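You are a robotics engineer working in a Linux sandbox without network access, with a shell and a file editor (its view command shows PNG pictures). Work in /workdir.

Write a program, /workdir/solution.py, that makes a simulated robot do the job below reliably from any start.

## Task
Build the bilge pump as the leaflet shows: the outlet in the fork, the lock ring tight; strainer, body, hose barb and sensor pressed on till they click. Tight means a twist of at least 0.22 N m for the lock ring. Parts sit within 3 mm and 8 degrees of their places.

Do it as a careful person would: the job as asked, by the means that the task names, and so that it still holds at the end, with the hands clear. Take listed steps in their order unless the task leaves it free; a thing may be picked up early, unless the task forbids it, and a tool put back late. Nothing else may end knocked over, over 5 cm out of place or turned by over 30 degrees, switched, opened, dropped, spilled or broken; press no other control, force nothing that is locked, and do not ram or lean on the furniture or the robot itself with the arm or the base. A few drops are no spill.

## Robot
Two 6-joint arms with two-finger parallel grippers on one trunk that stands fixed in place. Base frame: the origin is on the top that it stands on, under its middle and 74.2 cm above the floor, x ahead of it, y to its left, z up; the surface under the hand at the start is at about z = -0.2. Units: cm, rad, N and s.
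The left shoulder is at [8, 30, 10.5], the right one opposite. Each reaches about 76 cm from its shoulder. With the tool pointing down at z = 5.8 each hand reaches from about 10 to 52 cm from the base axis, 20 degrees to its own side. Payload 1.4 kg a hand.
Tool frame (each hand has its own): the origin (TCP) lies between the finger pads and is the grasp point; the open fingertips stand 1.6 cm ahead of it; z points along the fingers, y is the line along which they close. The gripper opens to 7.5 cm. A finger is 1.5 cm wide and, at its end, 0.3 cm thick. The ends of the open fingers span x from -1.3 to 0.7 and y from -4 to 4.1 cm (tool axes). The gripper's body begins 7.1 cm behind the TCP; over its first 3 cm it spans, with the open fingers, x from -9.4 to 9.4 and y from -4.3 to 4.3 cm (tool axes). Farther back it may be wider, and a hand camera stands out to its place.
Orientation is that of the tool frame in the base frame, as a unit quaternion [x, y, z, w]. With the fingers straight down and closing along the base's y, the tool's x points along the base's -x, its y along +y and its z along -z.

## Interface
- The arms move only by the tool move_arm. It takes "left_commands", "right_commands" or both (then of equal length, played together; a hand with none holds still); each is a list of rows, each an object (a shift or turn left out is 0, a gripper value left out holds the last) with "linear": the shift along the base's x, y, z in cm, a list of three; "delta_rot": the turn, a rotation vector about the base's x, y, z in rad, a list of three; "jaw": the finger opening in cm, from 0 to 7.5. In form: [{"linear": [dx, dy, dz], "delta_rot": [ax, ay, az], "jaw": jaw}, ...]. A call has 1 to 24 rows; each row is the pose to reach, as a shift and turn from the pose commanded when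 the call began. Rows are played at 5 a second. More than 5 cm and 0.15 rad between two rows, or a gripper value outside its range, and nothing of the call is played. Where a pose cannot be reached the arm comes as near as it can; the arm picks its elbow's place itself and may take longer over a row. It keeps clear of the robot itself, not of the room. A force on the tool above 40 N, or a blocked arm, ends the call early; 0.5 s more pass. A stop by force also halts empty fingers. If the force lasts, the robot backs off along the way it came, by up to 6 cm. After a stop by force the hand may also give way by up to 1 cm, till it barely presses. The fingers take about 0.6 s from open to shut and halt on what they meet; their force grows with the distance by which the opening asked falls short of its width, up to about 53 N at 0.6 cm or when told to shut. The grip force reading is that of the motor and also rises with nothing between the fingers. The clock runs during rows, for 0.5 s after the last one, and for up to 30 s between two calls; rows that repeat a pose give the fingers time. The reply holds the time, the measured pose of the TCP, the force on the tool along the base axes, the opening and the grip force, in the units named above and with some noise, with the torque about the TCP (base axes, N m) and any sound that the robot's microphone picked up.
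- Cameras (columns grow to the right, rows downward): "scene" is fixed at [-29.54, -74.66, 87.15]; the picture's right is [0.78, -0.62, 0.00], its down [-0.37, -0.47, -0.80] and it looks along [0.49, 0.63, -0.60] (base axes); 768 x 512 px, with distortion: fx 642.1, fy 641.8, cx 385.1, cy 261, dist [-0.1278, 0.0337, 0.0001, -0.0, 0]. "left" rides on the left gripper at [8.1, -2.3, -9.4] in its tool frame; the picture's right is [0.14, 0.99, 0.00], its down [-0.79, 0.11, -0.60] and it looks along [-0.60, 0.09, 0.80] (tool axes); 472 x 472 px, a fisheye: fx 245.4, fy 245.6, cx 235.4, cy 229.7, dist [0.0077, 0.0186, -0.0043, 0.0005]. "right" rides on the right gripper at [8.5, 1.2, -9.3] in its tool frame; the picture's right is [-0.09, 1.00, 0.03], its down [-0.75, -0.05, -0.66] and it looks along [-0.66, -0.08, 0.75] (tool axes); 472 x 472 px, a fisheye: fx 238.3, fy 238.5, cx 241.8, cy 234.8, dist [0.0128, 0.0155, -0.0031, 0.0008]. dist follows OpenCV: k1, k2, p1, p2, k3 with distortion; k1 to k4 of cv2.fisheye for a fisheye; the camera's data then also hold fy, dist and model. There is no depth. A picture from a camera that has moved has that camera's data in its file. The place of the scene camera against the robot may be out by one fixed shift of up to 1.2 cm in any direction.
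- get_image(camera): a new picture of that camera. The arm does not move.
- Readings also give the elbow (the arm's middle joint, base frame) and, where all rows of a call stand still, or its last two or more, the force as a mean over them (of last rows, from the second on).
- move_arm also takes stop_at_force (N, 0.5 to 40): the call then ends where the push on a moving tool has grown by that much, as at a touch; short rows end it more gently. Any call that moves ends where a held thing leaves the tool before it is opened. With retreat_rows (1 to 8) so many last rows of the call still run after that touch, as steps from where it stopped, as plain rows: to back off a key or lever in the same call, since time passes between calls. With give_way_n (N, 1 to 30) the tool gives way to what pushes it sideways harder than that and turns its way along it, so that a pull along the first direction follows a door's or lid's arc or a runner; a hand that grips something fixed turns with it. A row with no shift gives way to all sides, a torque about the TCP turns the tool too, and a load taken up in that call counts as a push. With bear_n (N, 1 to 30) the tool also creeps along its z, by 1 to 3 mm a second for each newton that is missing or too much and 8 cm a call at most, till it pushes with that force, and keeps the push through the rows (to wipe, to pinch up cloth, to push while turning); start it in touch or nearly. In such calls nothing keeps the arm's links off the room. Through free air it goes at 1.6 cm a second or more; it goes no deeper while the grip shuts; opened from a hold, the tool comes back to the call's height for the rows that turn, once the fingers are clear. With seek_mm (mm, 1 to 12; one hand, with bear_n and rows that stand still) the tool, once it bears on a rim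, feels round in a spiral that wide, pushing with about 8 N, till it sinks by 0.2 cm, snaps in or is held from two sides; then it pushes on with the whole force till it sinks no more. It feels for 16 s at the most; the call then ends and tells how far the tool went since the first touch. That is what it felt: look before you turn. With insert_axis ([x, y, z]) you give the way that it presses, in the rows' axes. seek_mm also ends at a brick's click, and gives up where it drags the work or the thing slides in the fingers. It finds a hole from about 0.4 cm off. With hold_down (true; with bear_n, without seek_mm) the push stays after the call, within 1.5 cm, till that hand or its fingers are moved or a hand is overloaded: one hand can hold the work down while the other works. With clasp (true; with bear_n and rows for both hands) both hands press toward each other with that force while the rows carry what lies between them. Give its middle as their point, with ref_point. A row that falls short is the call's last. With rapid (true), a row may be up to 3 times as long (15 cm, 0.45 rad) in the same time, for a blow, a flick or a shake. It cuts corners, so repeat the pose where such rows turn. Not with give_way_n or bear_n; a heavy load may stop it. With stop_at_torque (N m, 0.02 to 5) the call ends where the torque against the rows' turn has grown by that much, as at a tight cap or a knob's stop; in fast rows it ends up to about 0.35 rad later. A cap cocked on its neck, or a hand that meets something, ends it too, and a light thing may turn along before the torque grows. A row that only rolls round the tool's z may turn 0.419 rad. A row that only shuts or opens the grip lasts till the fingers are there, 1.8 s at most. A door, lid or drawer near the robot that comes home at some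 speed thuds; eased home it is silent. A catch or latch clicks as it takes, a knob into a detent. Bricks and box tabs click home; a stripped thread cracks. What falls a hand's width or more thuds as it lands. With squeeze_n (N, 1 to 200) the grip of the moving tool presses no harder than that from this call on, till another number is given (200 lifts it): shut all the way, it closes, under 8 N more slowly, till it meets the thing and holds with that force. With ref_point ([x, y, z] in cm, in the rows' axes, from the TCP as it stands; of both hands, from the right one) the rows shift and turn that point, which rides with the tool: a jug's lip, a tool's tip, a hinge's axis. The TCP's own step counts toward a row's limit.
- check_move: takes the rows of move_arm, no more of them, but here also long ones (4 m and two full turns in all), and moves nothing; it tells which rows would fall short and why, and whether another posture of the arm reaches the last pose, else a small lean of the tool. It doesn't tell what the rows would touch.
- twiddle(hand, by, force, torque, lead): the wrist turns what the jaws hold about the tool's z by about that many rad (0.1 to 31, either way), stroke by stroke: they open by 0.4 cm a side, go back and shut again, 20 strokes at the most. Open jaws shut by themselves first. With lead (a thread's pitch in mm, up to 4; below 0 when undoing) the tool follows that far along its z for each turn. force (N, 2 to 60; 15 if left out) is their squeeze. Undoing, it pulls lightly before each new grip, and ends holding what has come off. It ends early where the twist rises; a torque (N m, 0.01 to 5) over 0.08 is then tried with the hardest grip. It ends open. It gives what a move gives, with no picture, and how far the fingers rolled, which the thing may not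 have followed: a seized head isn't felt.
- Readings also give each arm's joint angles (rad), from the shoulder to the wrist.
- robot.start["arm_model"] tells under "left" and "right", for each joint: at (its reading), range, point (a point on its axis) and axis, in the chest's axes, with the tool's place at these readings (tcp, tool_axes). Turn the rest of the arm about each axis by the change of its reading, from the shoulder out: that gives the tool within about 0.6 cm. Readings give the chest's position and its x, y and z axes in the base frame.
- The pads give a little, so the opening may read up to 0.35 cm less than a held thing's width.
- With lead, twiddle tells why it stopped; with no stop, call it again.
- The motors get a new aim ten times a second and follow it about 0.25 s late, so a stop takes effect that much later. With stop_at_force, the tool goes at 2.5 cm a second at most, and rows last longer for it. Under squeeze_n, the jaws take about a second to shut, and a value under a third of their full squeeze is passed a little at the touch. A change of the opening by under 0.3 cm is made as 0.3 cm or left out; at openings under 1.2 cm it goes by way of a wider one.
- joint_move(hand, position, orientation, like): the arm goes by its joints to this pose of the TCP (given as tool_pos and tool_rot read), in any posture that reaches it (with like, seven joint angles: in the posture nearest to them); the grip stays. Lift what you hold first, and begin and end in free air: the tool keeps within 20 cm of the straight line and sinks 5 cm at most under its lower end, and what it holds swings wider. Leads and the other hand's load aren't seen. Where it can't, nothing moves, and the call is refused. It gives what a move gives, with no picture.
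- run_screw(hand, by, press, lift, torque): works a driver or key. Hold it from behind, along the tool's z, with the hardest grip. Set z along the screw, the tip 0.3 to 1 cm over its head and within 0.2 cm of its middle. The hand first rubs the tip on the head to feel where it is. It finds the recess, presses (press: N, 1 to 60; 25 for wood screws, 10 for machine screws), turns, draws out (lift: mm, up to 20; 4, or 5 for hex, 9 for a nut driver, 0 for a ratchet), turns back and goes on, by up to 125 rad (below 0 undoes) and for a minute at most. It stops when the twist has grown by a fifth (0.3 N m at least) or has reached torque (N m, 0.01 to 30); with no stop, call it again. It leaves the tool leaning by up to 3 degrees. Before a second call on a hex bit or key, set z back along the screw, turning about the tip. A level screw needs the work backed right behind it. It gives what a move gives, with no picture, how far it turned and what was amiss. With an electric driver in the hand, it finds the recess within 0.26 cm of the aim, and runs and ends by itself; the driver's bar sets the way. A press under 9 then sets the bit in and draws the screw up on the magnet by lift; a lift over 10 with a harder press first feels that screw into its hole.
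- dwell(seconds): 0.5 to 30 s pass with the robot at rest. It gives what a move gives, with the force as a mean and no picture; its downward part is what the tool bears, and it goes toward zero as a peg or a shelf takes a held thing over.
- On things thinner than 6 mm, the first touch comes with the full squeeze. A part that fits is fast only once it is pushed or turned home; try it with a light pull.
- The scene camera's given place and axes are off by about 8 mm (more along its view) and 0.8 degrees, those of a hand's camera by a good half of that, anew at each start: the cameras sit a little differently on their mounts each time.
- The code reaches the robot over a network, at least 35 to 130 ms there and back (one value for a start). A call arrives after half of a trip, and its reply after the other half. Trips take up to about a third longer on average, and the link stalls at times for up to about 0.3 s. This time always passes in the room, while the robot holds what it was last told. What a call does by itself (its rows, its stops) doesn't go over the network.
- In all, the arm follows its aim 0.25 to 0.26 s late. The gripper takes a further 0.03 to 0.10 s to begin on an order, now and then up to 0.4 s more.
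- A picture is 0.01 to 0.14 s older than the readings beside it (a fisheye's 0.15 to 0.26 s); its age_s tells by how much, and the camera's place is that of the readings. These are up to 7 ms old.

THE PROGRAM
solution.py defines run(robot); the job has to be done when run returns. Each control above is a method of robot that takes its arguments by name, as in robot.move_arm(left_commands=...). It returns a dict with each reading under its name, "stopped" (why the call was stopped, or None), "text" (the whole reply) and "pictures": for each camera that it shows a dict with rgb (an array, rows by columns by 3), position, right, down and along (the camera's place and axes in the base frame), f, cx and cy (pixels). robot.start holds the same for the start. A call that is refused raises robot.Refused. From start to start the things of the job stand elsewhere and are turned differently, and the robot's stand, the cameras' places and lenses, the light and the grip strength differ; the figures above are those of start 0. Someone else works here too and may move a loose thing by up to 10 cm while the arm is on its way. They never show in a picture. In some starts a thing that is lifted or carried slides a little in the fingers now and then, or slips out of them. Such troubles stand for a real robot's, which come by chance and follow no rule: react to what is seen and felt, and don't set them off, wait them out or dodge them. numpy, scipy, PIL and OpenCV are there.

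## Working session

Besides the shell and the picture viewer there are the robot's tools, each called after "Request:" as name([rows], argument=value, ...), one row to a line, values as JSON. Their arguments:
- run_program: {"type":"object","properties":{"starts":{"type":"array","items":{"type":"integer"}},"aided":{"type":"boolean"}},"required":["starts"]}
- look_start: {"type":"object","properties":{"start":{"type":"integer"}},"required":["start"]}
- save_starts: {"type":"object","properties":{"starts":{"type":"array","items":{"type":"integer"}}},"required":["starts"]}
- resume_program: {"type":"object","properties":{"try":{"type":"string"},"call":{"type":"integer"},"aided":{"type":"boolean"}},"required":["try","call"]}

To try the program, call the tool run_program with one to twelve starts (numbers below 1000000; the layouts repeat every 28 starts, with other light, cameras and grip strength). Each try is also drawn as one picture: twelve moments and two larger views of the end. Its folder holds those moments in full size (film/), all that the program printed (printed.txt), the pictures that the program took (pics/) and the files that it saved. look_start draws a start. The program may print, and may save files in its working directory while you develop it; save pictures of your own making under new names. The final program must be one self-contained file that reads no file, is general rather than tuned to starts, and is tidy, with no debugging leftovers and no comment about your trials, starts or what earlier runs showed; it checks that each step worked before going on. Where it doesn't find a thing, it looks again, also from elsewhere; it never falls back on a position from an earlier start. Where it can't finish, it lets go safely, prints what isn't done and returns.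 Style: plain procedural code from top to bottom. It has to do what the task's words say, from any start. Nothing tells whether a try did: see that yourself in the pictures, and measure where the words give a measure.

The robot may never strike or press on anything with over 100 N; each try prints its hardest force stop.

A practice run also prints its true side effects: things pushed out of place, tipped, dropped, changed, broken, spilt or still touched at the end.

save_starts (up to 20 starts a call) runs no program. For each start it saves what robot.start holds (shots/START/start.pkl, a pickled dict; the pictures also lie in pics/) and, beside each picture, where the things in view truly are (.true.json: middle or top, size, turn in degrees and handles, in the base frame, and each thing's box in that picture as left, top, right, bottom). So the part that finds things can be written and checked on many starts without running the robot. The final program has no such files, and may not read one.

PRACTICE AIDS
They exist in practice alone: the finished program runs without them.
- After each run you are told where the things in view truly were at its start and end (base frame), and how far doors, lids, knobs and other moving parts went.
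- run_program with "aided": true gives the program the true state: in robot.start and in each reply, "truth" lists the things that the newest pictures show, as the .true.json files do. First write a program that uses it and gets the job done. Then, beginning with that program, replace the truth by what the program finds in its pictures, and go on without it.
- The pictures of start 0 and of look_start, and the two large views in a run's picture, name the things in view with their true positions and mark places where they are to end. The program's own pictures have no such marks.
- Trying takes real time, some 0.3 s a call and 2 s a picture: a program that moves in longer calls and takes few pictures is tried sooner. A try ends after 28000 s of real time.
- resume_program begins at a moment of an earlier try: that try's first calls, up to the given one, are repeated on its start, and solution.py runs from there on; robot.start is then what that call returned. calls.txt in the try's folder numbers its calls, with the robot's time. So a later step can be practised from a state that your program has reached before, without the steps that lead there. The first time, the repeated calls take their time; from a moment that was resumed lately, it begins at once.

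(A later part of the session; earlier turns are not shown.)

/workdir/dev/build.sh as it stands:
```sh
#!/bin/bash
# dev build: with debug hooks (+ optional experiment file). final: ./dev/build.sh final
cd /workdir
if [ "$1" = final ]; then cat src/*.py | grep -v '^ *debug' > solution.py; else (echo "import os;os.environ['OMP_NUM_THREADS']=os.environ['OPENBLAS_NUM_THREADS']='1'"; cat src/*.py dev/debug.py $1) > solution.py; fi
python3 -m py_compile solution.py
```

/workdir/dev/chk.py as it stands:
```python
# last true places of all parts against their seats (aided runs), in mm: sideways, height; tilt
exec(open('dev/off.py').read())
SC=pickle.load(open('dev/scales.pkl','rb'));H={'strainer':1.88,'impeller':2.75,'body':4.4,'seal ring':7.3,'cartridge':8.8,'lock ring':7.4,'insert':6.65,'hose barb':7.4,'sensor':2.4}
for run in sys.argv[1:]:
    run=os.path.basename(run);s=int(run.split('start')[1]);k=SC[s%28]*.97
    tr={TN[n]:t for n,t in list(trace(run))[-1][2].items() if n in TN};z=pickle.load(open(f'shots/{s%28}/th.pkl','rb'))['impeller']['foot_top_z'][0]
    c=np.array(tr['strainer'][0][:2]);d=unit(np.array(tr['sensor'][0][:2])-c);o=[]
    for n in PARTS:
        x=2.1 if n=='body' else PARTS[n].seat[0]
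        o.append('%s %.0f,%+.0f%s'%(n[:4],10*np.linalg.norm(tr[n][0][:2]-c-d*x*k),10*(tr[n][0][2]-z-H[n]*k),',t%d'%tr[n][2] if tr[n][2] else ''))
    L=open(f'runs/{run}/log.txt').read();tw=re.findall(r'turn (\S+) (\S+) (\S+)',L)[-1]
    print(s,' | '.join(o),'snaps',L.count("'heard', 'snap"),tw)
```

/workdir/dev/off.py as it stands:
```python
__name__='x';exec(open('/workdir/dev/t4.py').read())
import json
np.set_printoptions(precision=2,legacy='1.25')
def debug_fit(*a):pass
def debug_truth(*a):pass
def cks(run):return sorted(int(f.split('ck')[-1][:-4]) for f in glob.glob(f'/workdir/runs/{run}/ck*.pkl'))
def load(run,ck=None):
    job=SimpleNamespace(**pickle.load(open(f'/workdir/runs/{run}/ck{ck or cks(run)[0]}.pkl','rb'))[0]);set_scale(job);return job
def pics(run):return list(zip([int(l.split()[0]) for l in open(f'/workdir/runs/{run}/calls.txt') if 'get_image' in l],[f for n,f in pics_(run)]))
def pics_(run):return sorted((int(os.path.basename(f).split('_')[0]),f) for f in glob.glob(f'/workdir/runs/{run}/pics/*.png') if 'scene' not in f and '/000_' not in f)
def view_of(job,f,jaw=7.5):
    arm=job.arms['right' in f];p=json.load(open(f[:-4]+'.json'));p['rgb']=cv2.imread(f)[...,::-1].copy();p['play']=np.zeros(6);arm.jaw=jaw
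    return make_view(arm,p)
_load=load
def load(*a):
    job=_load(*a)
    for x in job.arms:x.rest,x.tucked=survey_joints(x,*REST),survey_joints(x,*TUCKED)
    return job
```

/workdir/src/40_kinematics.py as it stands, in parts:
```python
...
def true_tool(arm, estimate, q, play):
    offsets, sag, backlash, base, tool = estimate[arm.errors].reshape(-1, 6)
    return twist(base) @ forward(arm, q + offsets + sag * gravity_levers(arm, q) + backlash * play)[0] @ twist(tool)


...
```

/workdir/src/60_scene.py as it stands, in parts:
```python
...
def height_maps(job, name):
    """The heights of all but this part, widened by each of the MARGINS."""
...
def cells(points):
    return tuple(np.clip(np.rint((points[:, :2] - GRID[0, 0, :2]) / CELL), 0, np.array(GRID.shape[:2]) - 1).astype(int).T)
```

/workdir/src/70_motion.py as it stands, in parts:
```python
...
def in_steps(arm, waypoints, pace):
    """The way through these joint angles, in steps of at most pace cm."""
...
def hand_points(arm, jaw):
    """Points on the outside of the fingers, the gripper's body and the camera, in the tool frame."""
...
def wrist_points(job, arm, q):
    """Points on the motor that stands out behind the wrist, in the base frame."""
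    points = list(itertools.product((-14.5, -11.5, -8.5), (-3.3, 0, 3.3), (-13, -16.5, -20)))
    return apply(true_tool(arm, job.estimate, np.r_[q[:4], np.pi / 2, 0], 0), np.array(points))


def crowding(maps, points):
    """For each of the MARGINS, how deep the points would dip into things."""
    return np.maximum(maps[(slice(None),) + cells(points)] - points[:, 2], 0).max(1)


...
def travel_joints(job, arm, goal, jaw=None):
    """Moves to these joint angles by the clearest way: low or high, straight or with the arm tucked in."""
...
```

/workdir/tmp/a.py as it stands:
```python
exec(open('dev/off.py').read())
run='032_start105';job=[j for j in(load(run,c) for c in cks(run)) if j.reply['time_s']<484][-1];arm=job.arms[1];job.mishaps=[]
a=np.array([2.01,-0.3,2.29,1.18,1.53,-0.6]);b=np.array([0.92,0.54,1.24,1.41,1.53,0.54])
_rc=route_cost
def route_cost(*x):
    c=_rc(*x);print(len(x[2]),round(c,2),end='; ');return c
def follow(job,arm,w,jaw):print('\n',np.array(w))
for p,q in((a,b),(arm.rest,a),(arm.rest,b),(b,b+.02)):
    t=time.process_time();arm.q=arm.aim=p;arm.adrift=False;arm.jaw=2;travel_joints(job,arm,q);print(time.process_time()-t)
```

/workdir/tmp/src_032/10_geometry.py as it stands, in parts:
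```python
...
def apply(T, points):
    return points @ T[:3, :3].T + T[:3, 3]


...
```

```bash
cd /workdir && cat >> tmp/a.py <<'E'
def follow(job,arm,w,jaw):
    maps=height_maps(job,None)
    for q in in_steps(arm,[arm.q]+w,2)[:16]:
        X=np.vstack([apply(true_tool(arm, job.estimate, q, 0), hand_points(arm,2)), wrist_points(job, arm, q)]);d=maps[3][cells(X)]-X[:,2]+1.5
        print(q[:2],crowding(maps,X-[0,0,1.5]),d.argmax(),len(X),X[d.argmax()])
arm.q=arm.aim=a;travel_joints(job,arm,b)
E
OMP_NUM_THREADS=1 python3 tmp/a.py | tail -16 | cut -c1-200
```

```text
3 176.54; 5 100.99; 3 157.72; 5 95.38; 3 147.5; 5 113.56; [ 2.01 -0.31] [10.89 12.04 15.64 21.1 ] 117 141 [-7.28 -3.29 21.61]
[ 2.01 -0.31] [ 9.13 10.28 13.89 19.34] 117 141 [-7.32 -3.27 23.37]
[ 2.01 -0.32] [ 7.36  8.52 12.12 17.57] 117 141 [-7.31 -3.36 25.14]
[ 2.01 -0.35] [ 5.45  6.6  10.2  15.66] 117 141 [-7.34 -3.35 27.05]
[ 2.01 -0.39] [ 2.02  3.48  8.23 13.69] 117 141 [-7.31 -3.48 29.03]
[ 2.01 -0.43] [ 0.02  1.47  3.57 13.14] 40 141 [-5.72 -3.89 22.66]
[ 2.01 -0.47] [ 0.    0.    9.07 14.58] 40 141 [-5.82 -3.54 24.67]
[ 2.01 -0.5 ] [ 0.    0.    6.96 12.48] 40 141 [-5.85 -3.34 26.78]
[ 1.95 -0.5 ] [0.   2.06 4.68 7.94] 40 141 [-3.66 -2.58 26.78]
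[ 1.88 -0.5 ] [0.   0.   0.   2.79] 40 141 [-1.41 -2.01 26.77]
[ 1.82 -0.5 ] [0.   0.   0.   0.46] 43 141 [-1.79 -3.48 26.06]
[ 1.75 -0.5 ] [0. 0. 0. 0.] 120 141 [-3.29 -3.04 35.15]
[ 1.69 -0.5 ] [0. 0. 0. 0.] 46 141 [-0.79 -3.83 25.64]
[ 1.62 -0.5 ] [0. 0. 0. 0.] 49 141 [-2.   -4.03 25.36]
[ 1.56 -0.5 ] [0. 0. 0. 0.] 49 141 [-0.04 -3.26 25.58]
[ 1.5 -0.5] [0. 0. 0. 0.] 49 141 [ 2.02 -2.66 25.79]
```

```bash
cd /workdir && dev/build.sh
```

```text
(no output)
```

Request:
run_program(starts=[112,113,116,117,118,119,121,123,124,127,132,133], aided=true)

```text
start 112: the program ran to its end; ended at 650 s after 520 calls; force stops 0; side effects: none; picture: runs/033_start112/film.png
truly, at the start (base frame, cm): impeller middle [19.5, 14.2, 1.0], turned 77.0 degrees; seal ring middle [29.8, 26.7, 0.1], turned 150.0 degrees; motor cartridge middle [22.8, -1.3, 2.9], turned -131.0 degrees; non-return insert middle [14.6, 43.4, 0.9], turned -31.0 degrees; strainer base middle [41.6, 6.8, 1.0], turned -159.0 degrees; pump body middle [43.1, 16.0, 2.7], turned -157.0 degrees; lock ring middle [34.4, -4.9, 0.8], turned -129.0 degrees; hose barb middle [41.1, -1.5, 1.2], turned -86.0 degrees; water level sensor middle [18.1, -13.6, 1.5], turned 69.0 degrees; red plug middle [36.3, -27.3, 0.6], turned -114.0 degrees; red plug middle [37.1, -33.2, 0.6], turned -84.0 degrees; red lead middle [26.4, -29.2, 0.1]; blue plug middle [39.9, -48.7, 0.6], turned -111.0 degrees; leaflet middle [63.6, 11.4, 13.5], turned -88.0 degrees
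truly, at the end (base frame, cm): motor cartridge middle [30.7, 17.3, 8.3], turned -102.0 degrees; strainer base middle [30.7, 17.3, 1.6], turned 175.0 degrees; pump body middle [30.8, 15.3, 4.0], turned -87.0 degrees; lock ring middle [30.7, 17.3, 6.9], turned -167.0 degrees; hose barb middle [31.0, 11.9, 6.9], turned -18.0 degrees; water level sensor middle [31.6, 5.3, 2.1], turned 94.0 degrees; blue plug middle [39.9, -48.7, 0.6], turned -111.0 degrees; red lead middle [26.4, -29.2, 0.1]; red plug middle [37.1, -33.2, 0.6], turned -84.0 degrees; red plug middle [36.3, -27.3, 0.6], turned -114.0 degrees
The hose barb: it is no longer where it was
The pump is built.

start 113: the program ran to its end; ended at 607 s after 452 calls; force stops 0; side effects: none; picture: runs/033_start113/film.png
truly, at the start (base frame, cm): impeller middle [18.8, 18.7, 0.8], turned -162.0 degrees; seal ring middle [45.7, -5.0, -0.2], turned 97.0 degrees; motor cartridge middle [15.3, 11.7, 2.7], turned 146.0 degrees; non-return insert middle [43.6, 10.3, 0.7], turned -164.0 degrees; strainer base middle [10.1, -13.2, 0.8], turned 144.0 degrees; pump body middle [40.2, 24.6, 2.5], turned 105.0 degrees; lock ring middle [22.4, 2.5, 0.5], turned -47.0 degrees; hose barb middle [26.7, -17.7, 1.0], turned 165.0 degrees; water level sensor middle [28.6, 16.7, 1.3], turned -144.0 degrees; red plug middle [31.2, -37.8, 0.3], turned -141.0 degrees; red plug middle [35.6, -44.3, 0.3], turned -101.0 degrees; red lead middle [24.2, -37.8, -0.2]; blue plug middle [34.8, -58.2, 0.3], turned -95.0 degrees; leaflet middle [63.6, 3.2, 13.4], turned -82.0 degrees
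truly, at the end (base frame, cm): motor cartridge middle [30.7, 6.0, 8.4], turned 163.0 degrees; strainer base middle [30.8, 5.9, 1.4], turned 149.0 degrees; pump body middle [31.0, 3.8, 4.0], turned -85.0 degrees; lock ring middle [30.8, 5.9, 7.0], turned 92.0 degrees; hose barb middle [31.3, 0.3, 7.0], turned -1.0 degrees; water level sensor middle [32.1, -6.6, 1.9], turned -83.0 degrees; red lead middle [24.2, -37.8, -0.2]; red plug middle [35.6, -44.3, 0.3], turned -101.0 degrees; red plug middle [31.2, -37.8, 0.3], turned -141.0 degrees; blue plug middle [34.8, -58.2, 0.3], turned -95.0 degrees
The pump is built.

start 116: the program ran to its end; ended at 770 s after 589 calls; force stops 0; side effects: none; picture: runs/033_start116/film.png
truly, at the start (base frame, cm): impeller middle [23.4, 10.0, 1.1], turned -59.0 degrees; seal ring middle [50.2, -3.8, 0.1], turned 0.0 degrees; motor cartridge middle [24.8, -28.3, 2.9], turned 22.0 degrees; non-return insert middle [15.7, -10.8, 1.0], turned -151.0 degrees; strainer base middle [47.3, -14.2, 1.1], turned -97.0 degrees; pump body middle [33.0, -26.5, 2.7], turned -178.0 degrees; lock ring middle [34.6, 7.0, 0.8], turned -106.0 degrees; hose barb middle [47.4, -29.9, 1.2], turned 42.0 degrees; water level sensor middle [20.0, -16.6, 1.5], turned 163.0 degrees; red plug middle [30.3, -48.6, 0.6], turned -106.0 degrees; leaflet middle [66.1, -10.0, 12.1], turned -97.0 degrees; red lead middle [18.6, -52.5, 0.1]; red plug middle [27.4, -61.5, 0.6], turned -102.0 degrees
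truly, at the end (base frame, cm): motor cartridge middle [35.5, -4.2, 8.3], turned 59.0 degrees; non-return insert middle [34.8, -9.6, 6.2], turned 132.0 degrees; strainer base middle [35.5, -4.2, 1.6], turned -72.0 degrees; pump body middle [35.3, -6.2, 4.0], turned -97.0 degrees; lock ring middle [35.5, -4.2, 6.9], turned -141.0 degrees; hose barb middle [34.8, -9.5, 6.9], turned 78.0 degrees; water level sensor middle [34.2, -16.1, 2.1], turned 84.0 degrees; red plug middle [30.3, -48.6, 0.6], turned -106.0 degrees; red lead middle [18.6, -52.5, 0.1]; red plug middle [27.4, -61.5, 0.6], turned -102.0 degrees; blue plug middle [25.9, -70.5, 0.6], turned -68.0 degrees
The cartridge: stopped in row 3 (right hand): the held thing left the tool; the commanded pose is now the measured one
The insert: stopped in row 2 (right hand): the held thing left the tool; the commanded pose is now the measured one
The pump is built.

start 117: the program ran to its end; ended at 648 s after 476 calls; force stops 0; side effects: none; picture: runs/033_start117/film.png
truly, at the start (base frame, cm): impeller middle [48.4, 3.7, 0.8], turned -24.0 degrees; seal ring middle [46.9, 31.4, -0.1], turned 95.0 degrees; motor cartridge middle [21.5, 12.2, 2.6], turned 16.0 degrees; non-return insert middle [37.3, -4.1, 0.7], turned 18.0 degrees; strainer base middle [45.3, -12.6, 0.8], turned 104.0 degrees; pump body middle [35.0, 28.0, 2.4], turned 31.0 degrees; lock ring middle [7.5, 8.8, 0.5], turned -67.0 degrees; hose barb middle [26.8, -11.5, 1.0], turned 169.0 degrees; water level sensor middle [21.0, 35.0, 1.3], turned 141.0 degrees; red plug middle [41.8, -25.4, 0.4], turned -52.0 degrees; red plug middle [40.8, -36.1, 0.4], turned -25.0 degrees; red lead middle [33.4, -37.1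, -0.1]; blue plug middle [40.9, -53.1, 0.4], turned -127.0 degrees; leaflet middle [65.7, 10.4, 13.1], turned -84.0 degrees
truly, at the end (base frame, cm): motor cartridge middle [32.6, 14.4, 7.8], turned 33.0 degrees; strainer base middle [32.6, 14.4, 1.4], turned 152.0 degrees; pump body middle [32.7, 12.5, 3.7], turned -87.0 degrees; lock ring middle [32.6, 14.4, 6.5], turned -68.0 degrees; hose barb middle [32.9, 9.2, 6.5], turned 24.0 degrees; water level sensor middle [33.4, 2.8, 1.9], turned 93.0 degrees; red lead middle [33.4, -37.1, -0.1]; blue plug middle [40.9, -53.1, 0.4], turned -127.0 degrees; red plug middle [40.8, -36.1, 0.4], turned -25.0 degrees; red plug middle [41.8, -25.4, 0.4], turned -52.0 degrees
The pump is built.

start 118: the program ran to its end; ended at 660 s after 526 calls; force stops 0; side effects: none; picture: runs/033_start118/film.png
truly, at the start (base frame, cm): impeller middle [14.1, -18.1, 0.4], turned 88.0 degrees; seal ring middle [25.5, 15.4, -0.6], turned 128.0 degrees; motor cartridge middle [37.3, -4.8, 2.3], turned -54.0 degrees; non-return insert middle [32.5, -23.3, 0.3], turned 154.0 degrees; strainer base middle [9.1, 7.3, 0.4], turned 26.0 degrees; pump body middle [31.5, 6.1, 2.1], turned -84.0 degrees; lock ring middle [39.0, 17.1, 0.1], turned -41.0 degrees; hose barb middle [36.3, -14.7, 0.7], turned 143.0 degrees; water level sensor middle [19.7, 4.1, 0.9], turned -98.0 degrees; red plug middle [34.1, -46.7, -0.1], turned -120.0 degrees; red lead middle [26.1, -48.5, -0.6]; red plug middle [38.4, -54.2, -0.1], turned -98.0 degrees; leaflet middle [62.4, -7.6, 13.4], turned -90.0 degrees; blue plug middle [33.7, -65.3, -0.1], turned -76.0 degrees
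truly, at the end (base frame, cm): motor cartridge middle [30.4, 0.0, 8.0], turned -39.0 degrees; strainer base middle [30.4, 0.0, 1.0], turned -18.0 degrees; pump body middle [30.4, -2.1, 3.6], turned -89.0 degrees; lock ring middle [30.4, 0.0, 6.6], turned -5.0 degrees; hose barb middle [30.5, -5.6, 6.6], turned 93.0 degrees; water level sensor middle [30.7, -12.5, 1.5], turned -88.0 degrees; red lead middle [26.1, -48.5, -0.6]; red plug middle [34.1, -46.7, -0.1], turned -120.0 degrees; red plug middle [38.4, -54.2, -0.1], turned -98.0 degrees; blue plug middle [33.7, -65.3, -0.1], turned -76.0 degrees
The hose barb: there is no room for the hand
The pump is built.

start 119: the program ran to its end; ended at 671 s after 533 calls; force stops 0; side effects: none; picture: runs/033_start119/film.png
truly, at the start (base frame, cm): impeller middle [25.6, 7.6, 0.8], turned -157.0 degrees; seal ring middle [47.6, -13.2, -0.2], turned -148.0 degrees; motor cartridge middle [27.4, -21.0, 2.7], turned 47.0 degrees; non-return insert middle [41.8, 10.0, 0.7], turned 34.0 degrees; strainer base middle [32.7, 29.6, 0.8], turned -152.0 degrees; pump body middle [16.0, 3.8, 2.5], turned -166.0 degrees; lock ring middle [50.7, -3.9, 0.5], turned -65.0 degrees; hose barb middle [28.4, -30.2, 0.9], turned -169.0 degrees; water level sensor middle [23.0, -13.5, 1.3], turned 35.0 degrees; red plug middle [32.1, -37.4, 0.3], turned -79.0 degrees; red plug middle [33.5, -42.9, 0.3], turned -52.0 degrees; red lead middle [23.3, -44.4, -0.3]; blue plug middle [33.9, -55.4, 0.2], turned -27.0 degrees; leaflet middle [65.6, 4.8, 13.2], turned -86.0 degrees
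truly, at the end (base frame, cm): motor cartridge middle [32.4, 8.2, 8.4], turned 80.0 degrees; non-return insert middle [32.8, 2.5, 6.2], turned 11.0 degrees; strainer base middle [32.4, 8.2, 1.4], turned 123.0 degrees; pump body middle [32.5, 6.0, 4.0], turned -87.0 degrees; lock ring middle [32.4, 8.2, 7.0], turned 127.0 degrees; hose barb middle [32.7, 2.5, 7.0], turned -118.0 degrees; water level sensor middle [33.3, -4.6, 1.9], turned -86.0 degrees; red lead middle [23.3, -44.4, -0.3]; red plug middle [33.5, -42.9, 0.3], turned -52.0 degrees; blue plug middle [33.9, -55.4, 0.2], turned -27.0 degrees; red plug middle [32.1, -37.4, 0.3], turned -79.0 degrees
The pump is built.

start 121: the program ran to its end; ended at 673 s after 538 calls; force stops 0; side effects: none; picture: runs/033_start121/film.png
truly, at the start (base frame, cm): impeller middle [21.2, 21.3, 0.3], turned 133.0 degrees; seal ring middle [51.3, 8.8, -0.6], turned 40.0 degrees; motor cartridge middle [44.0, -20.1, 2.1], turned 55.0 degrees; non-return insert middle [44.6, -9.5, 0.2], turned -103.0 degrees; strainer base middle [26.1, 10.1, 0.3], turned 4.0 degrees; pump body middle [26.5, -0.2, 1.9], turned 101.0 degrees; lock ring middle [39.1, -9.0, 0.0], turned -10.0 degrees; hose barb middle [20.7, -8.2, 0.4], turned 27.0 degrees; water level sensor middle [44.0, 1.5, 0.8], turned -177.0 degrees; red plug middle [35.7, -33.6, -0.1], turned -84.0 degrees; red plug middle [36.9, -39.0, -0.1], turned -87.0 degrees; red lead middle [26.0, -38.3, -0.6]; blue plug middle [31.5, -50.7, -0.1], turned -120.0 degrees; leaflet middle [66.5, -2.8, 11.9], turned -87.0 degrees
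truly, at the end (base frame, cm): motor cartridge middle [34.3, 12.5, 7.3], turned 91.0 degrees; strainer base middle [34.3, 12.5, 0.9], turned -42.0 degrees; pump body middle [34.2, 10.5, 3.2], turned -91.0 degrees; lock ring middle [34.3, 12.5, 6.0], turned 42.0 degrees; hose barb middle [34.2, 7.3, 6.0], turned 96.0 degrees; water level sensor middle [34.2, 0.9, 1.3], turned -90.0 degrees; red lead middle [26.0, -38.3, -0.6]; blue plug middle [31.5, -50.7, -0.1], turned -120.0 degrees; red plug middle [36.9, -39.0, -0.1], turned -87.0 degrees; red plug middle [35.7, -33.6, -0.1], turned -84.0 degrees
The strainer: it is no longer where it was
The strainer: it is no longer where it was
The pump is built.

start 123: the program ran to its end; ended at 657 s after 493 calls; force stops 0; side effects: none; picture: runs/033_start123/film.png
truly, at the start (base frame, cm): impeller middle [30.1, 63.2, 1.0], turned -178.0 degrees; seal ring middle [40.8, 9.3, 0.1], turned -155.0 degrees; motor cartridge middle [21.0, 5.2, 2.8], turned -138.0 degrees; non-return insert middle [30.1, -4.8, 0.9], turned 74.0 degrees; strainer base middle [35.8, 51.8, 1.0], turned -54.0 degrees; pump body middle [12.1, 49.0, 2.6], turned -55.0 degrees; lock ring middle [21.7, 16.1, 0.7], turned -84.0 degrees; hose barb middle [20.1, 27.0, 1.2], turned 110.0 degrees; water level sensor middle [44.4, 40.7, 1.5], turned 131.0 degrees; red plug middle [34.1, -24.0, 0.6], turned -90.0 degrees; blue plug middle [32.2, -34.0, 0.6], turned -87.0 degrees; red lead middle [24.7, -16.5, 0.1]; leaflet middle [63.5, 34.1, 13.0], turned -81.0 degrees; red plug middle [36.1, -6.4, 0.6], turned -66.0 degrees
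truly, at the end (base frame, cm): motor cartridge middle [33.0, 32.8, 8.0], turned -80.0 degrees; strainer base middle [33.1, 32.8, 1.6], turned -23.0 degrees; pump body middle [33.1, 30.9, 3.9], turned -89.0 degrees; lock ring middle [33.1, 32.8, 6.7], turned 85.0 degrees; hose barb middle [33.2, 27.6, 6.7], turned 131.0 degrees; water level sensor middle [33.5, 21.2, 2.1], turned 92.0 degrees; blue plug middle [32.2, -34.0, 0.6], turned -87.0 degrees; red plug middle [34.1, -24.0, 0.6], turned -90.0 degrees; red lead middle [24.7, -16.5, 0.1]; leaflet middle [63.5, 34.1, 13.0], turned -81.0 degrees
The hose barb: stopped in row 1 (left hand): the arm was blocked (arm near the robot's body); the commanded pose is now the measured one
The pump is built.

start 124: the program ran to its end; ended at 716 s after 543 calls; force stops 0; side effects: none; picture: runs/033_start124/film.png
truly, at the start (base frame, cm): impeller middle [14.7, 11.5, 0.4], turned -78.0 degrees; seal ring middle [14.9, 28.8, -0.5], turned -94.0 degrees; motor cartridge middle [11.6, 3.0, 2.2], turned 25.0 degrees; non-return insert middle [32.9, -17.5, 0.3], turned -89.0 degrees; strainer base middle [20.1, -9.7, 0.4], turned 84.0 degrees; pump body middle [29.2, 18.1, 2.0], turned 50.0 degrees; lock ring middle [48.9, -20.7, 0.2], turned -138.0 degrees; hose barb middle [15.0, -21.4, 0.6], turned -135.0 degrees; water level sensor middle [23.9, -19.1, 0.9], turned -135.0 degrees; red plug middle [27.3, -40.1, 0.0], turned -45.0 degrees; leaflet middle [54.1, 11.7, 13.1], turned -78.0 degrees; red plug middle [34.2, -48.3, 0.0], turned -77.0 degrees; red lead middle [21.1, -47.4, -0.5]; blue plug middle [30.6, -55.2, 0.0], turned -126.0 degrees
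truly, at the end (base frame, cm): motor cartridge middle [26.2, 4.8, 7.5], turned 28.0 degrees; strainer base middle [26.2, 4.8, 1.0], turned 118.0 degrees; pump body middle [26.3, 2.8, 3.4], turned -85.0 degrees; lock ring middle [26.2, 4.8, 6.2], turned -56.0 degrees; hose barb middle [26.6, -0.4, 6.2], turned -51.0 degrees; water level sensor middle [27.2, -6.9, 1.5], turned -84.0 degrees; red lead middle [21.1, -47.4, -0.5]; red plug middle [27.3, -40.1, 0.0], turned -45.0 degrees; blue plug middle [30.6, -55.2, 0.0], turned -126.0 degrees; red plug middle [34.2, -48.3, 0.0], turned -77.0 degrees
The seal ring: the arm fell short
The seal ring: a pose is out of reach
The pump is built.

start 127: the program ran to its end; ended at 677 s after 507 calls; force stops 0; side effects: none; picture: runs/033_start127/film.png
truly, at the start (base frame, cm): impeller middle [21.5, -10.7, 0.4], turned 27.0 degrees; seal ring middle [41.3, 11.7, -0.5], turned -157.0 degrees; motor cartridge middle [44.1, -2.8, 2.2], turned -105.0 degrees; non-return insert middle [13.6, -19.9, 0.3], turned -57.0 degrees; strainer base middle [23.1, -25.1, 0.4], turned 178.0 degrees; pump body middle [39.7, 24.6, 2.1], turned -91.0 degrees; lock ring middle [30.5, -17.5, 0.1], turned -169.0 degrees; hose barb middle [42.5, -18.0, 0.6], turned -129.0 degrees; water level sensor middle [18.8, 22.3, 0.9], turned -160.0 degrees; red plug middle [36.0, -38.7, 0.0], turned -141.0 degrees; red lead middle [26.2, -40.3, -0.5]; red plug middle [31.9, -54.4, 0.0], turned -161.0 degrees; blue plug middle [30.2, -59.7, -0.1], turned -73.0 degrees; leaflet middle [63.0, -2.4, 13.0], turned -94.0 degrees
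truly, at the end (base frame, cm): motor cartridge middle [31.7, 2.8, 7.7], turned -91.0 degrees; strainer base middle [31.7, 2.8, 1.0], turned -152.0 degrees; pump body middle [31.6, 0.7, 3.4], turned -91.0 degrees; lock ring middle [31.7, 2.8, 6.3], turned -134.0 degrees; hose barb middle [31.6, -2.6, 6.3], turned -6.0 degrees; red plug middle [31.9, -54.4, 0.0], turned -161.0 degrees; red lead middle [26.2, -40.3, -0.5]; blue plug middle [30.2, -59.7, -0.1], turned -73.0 degrees; red plug middle [36.0, -38.7, 0.0], turned -141.0 degrees
The sensor: it has slid in the fingers
The pump is built.

start 132: the program ran to its end; ended at 669 s after 521 calls; force stops 0; side effects: none; picture: runs/033_start132/film.png
truly, at the start (base frame, cm): impeller middle [21.0, 37.7, 1.2], turned -171.0 degrees; seal ring middle [43.8, 44.2, 0.2], turned -174.0 degrees; motor cartridge middle [25.9, 22.7, 3.1], turned -136.0 degrees; non-return insert middle [25.6, 0.5, 1.1], turned 135.0 degrees; strainer base middle [32.5, 47.3, 1.2], turned -69.0 degrees; pump body middle [41.8, 27.5, 2.9], turned 120.0 degrees; lock ring middle [40.8, 8.2, 0.9], turned 139.0 degrees; hose barb middle [32.7, -2.8, 1.4], turned -26.0 degrees; water level sensor middle [14.4, -3.2, 1.7], turned -138.0 degrees; red plug middle [34.0, -17.0, 0.7], turned -95.0 degrees; red plug middle [30.4, -29.5, 0.7], turned -114.0 degrees; red lead middle [22.0, -20.0, 0.2]; blue plug middle [24.1, -33.4, 0.7], turned -140.0 degrees; leaflet middle [63.4, 15.9, 12.5], turned -90.0 degrees
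truly, at the end (base frame, cm): motor cartridge middle [35.3, 28.3, 8.6], turned -131.0 degrees; strainer base middle [35.3, 28.3, 1.8], turned -93.0 degrees; pump body middle [35.0, 26.3, 4.3], turned -98.0 degrees; lock ring middle [35.3, 28.3, 7.2], turned 63.0 degrees; hose barb middle [34.6, 22.9, 7.2], turned 73.0 degrees; water level sensor middle [33.8, 16.1, 2.3], turned -98.0 degrees; blue plug middle [24.1, -33.4, 0.7], turned -140.0 degrees; red plug middle [30.4, -29.5, 0.7], turned -114.0 degrees; red lead middle [22.0, -20.0, 0.2]
The pump is built.

start 133: the program ran to its end; ended at 620 s after 472 calls; force stops 0; side effects: none; picture: runs/033_start133/film.png
truly, at the start (base frame, cm): impeller middle [8.8, 9.7, 1.2], turned 0.0 degrees; seal ring middle [37.0, -13.2, 0.2], turned 176.0 degrees; motor cartridge middle [14.3, 4.6, 2.9], turned -99.0 degrees; non-return insert middle [0.6, -15.4, 1.1], turned -157.0 degrees; strainer base middle [25.3, 32.3, 1.2], turned -95.0 degrees; pump body middle [21.3, 19.9, 2.7], turned -91.0 degrees; lock ring middle [44.9, -21.8, 0.9], turned -2.0 degrees; hose barb middle [21.0, -16.4, 1.3], turned 163.0 degrees; water level sensor middle [27.7, -20.6, 1.6], turned -170.0 degrees; red plug middle [28.0, -32.6, 0.7], turned -63.0 degrees; red plug middle [36.1, -51.2, 0.7], turned -98.0 degrees; leaflet middle [55.4, 8.9, 13.6], turned -84.0 degrees; red lead middle [22.1, -44.4, 0.2]; blue plug middle [35.5, -58.5, 0.7], turned -61.0 degrees
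truly, at the end (base frame, cm): motor cartridge middle [24.6, 6.4, 8.1], turned -79.0 degrees; strainer base middle [24.6, 6.5, 1.7], turned 166.0 degrees; pump body middle [24.8, 4.5, 4.1], turned -84.0 degrees; lock ring middle [24.6, 6.5, 6.8], turned 131.0 degrees; hose barb middle [25.1, 1.3, 6.9], turned 41.0 degrees; water level sensor middle [25.9, -5.1, 2.2], turned 97.0 degrees; red lead middle [22.1, -44.4, 0.2]; red plug middle [36.1, -51.2, 0.7], turned -98.0 degrees; blue plug middle [35.5, -58.5, 0.7], turned -61.0 degrees; red plug middle [28.0, -32.6, 0.7], turned -63.0 degrees
The pump is built.
```

```bash
cd /workdir; rm -rf tmp/src_033; cp -r src tmp/src_033; OMP_NUM_THREADS=1 python3 dev/chk.py runs/033* | sed 's/ | [a-z]* [01],[-+][01]\b//g' | cut -c1-150; for r in 116 121 123 124; do echo "--- $r"; grep "SETBACK\|>>\|unreach\|None [0-9i]" runs/033_start$r/log.txt | grep -v "'snap')]" | cut -c1-200; done; grep -h "heard" runs/03[123]*/log.txt | grep -v "'snap')]" | grep -o "'heard.*" | cut -c1-60 | sort | uniq -c
```

```text
112 stra 0,-0,t1 snaps 4 ('14.595', '0.57', '0.49')
113 stra 0,+0,t1 snaps 4 ('10.668', '0.734', '0.7')
116 stra 0,-0,t1 snaps 4 ('12.435', '0.606', '0.51')
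117 stra 0,+0,t2 | sens 2,+1 snaps 4 ('12.108', '0.655', '0.68')
118 stra 0,+0 snaps 4 ('11.912', '0.687', '0.85')
119 stra 0,-0,t1 snaps 4 ('15.184', '0.601', '0.45')
121 stra 0,+1 snaps 4 ('10.734', '0.68', '0.63')
123 stra 0,+0 snaps 4 ('10.799', '0.702', '0.71')
124 stra 0,+0 snaps 4 ('12.435', '0.64', '0.74')
127 stra 0,-0,t1 | inse 2,-1 snaps 4 ('12.697', '0.666', '0.62')
132 stra 0,+1,t1 snaps 4 ('14.792', '0.691', '0.71')
133 stra 0,+1 snaps 4 ('11.781', '0.644', '0.73')
--- 116
294    >> [('stopped', 'stopped in row 3 (right hand): the held thing left the tool; the commanded pose is now the measured one'), ('stopped in row 3 (right hand)', 'the held thing left the tool; the 
294 SETBACK cartridge stopped in row 3 (right hand): the held thing left the tool; the commanded pose is now the measured one
545    >> [('stopped', 'stopped in row 2 (right hand): the held thing left the tool; the commanded pose is now the measured one'), ('stopped in row 2 (right hand)', 'the held thing left the tool; the 
545 SETBACK insert stopped in row 2 (right hand): the held thing left the tool; the commanded pose is now the measured one
--- 121
80 SETBACK strainer it is no longer where it was
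85 SETBACK strainer it is no longer where it was
--- 123
519    >> [('stopped', "stopped in row 1 (left hand): the arm was blocked (arm near the robot's body); the commanded pose is now the measured one"), ('stopped in row 1 (left hand)', "the arm was block
519 SETBACK hose barb stopped in row 1 (left hand): the arm was blocked (arm near the robot's body); the commanded pose is now the measured one
524 unreachable [20.213 28.572  1.922] [-0.459 -0.103  2.484  1.197  0.853 -1.798] left hand would fall short: row 6, 7, 8, 9, 10, 11, 12, 13, 14, 15, 16, 17 (row 6: the arm would meet the robot's bod
--- 124
203    >> [('left hand out of reach, approached as far as the arm can', "row 1 (row 1: the arm would meet the robot's body; short by 0.3 cm and 0.017 rad)")]
203 SETBACK seal ring the arm fell short
215 unreachable [16.219 30.219  1.122] [ 0.428 -0.304  2.604  0.969  1.651 -0.562] left hand would fall short: row 13, 14, 15, 16, 17 (row 13: the arm would meet the robot's body; short by 2.5 cm and 
238 SETBACK seal ring a pose is out of reach
```

```bash
cd /workdir && wc -l src/*.py && cat dev/build.sh
```

```text
   11 src/00_head.py
   56 src/10_geometry.py
  112 src/20_solids.py
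   66 src/30_shapes.py
  160 src/40_kinematics.py
  196 src/50_vision.py
  242 src/60_scene.py
  246 src/70_motion.py
  163 src/75_planning.py
  556 src/80_steps.py
 1808 total
#!/bin/bash
# dev build: with debug hooks (+ optional experiment file). final: ./dev/build.sh final
cd /workdir
if [ "$1" = final ]; then cat src/*.py | grep -v '^ *debug' > solution.py; else (echo "import os;os.environ['OMP_NUM_THREADS']=os.environ['OPENBLAS_NUM_THREADS']='1'"; cat src/*.py dev/debug.py $1) > solution.py; fi
python3 -m py_compile solution.py
```

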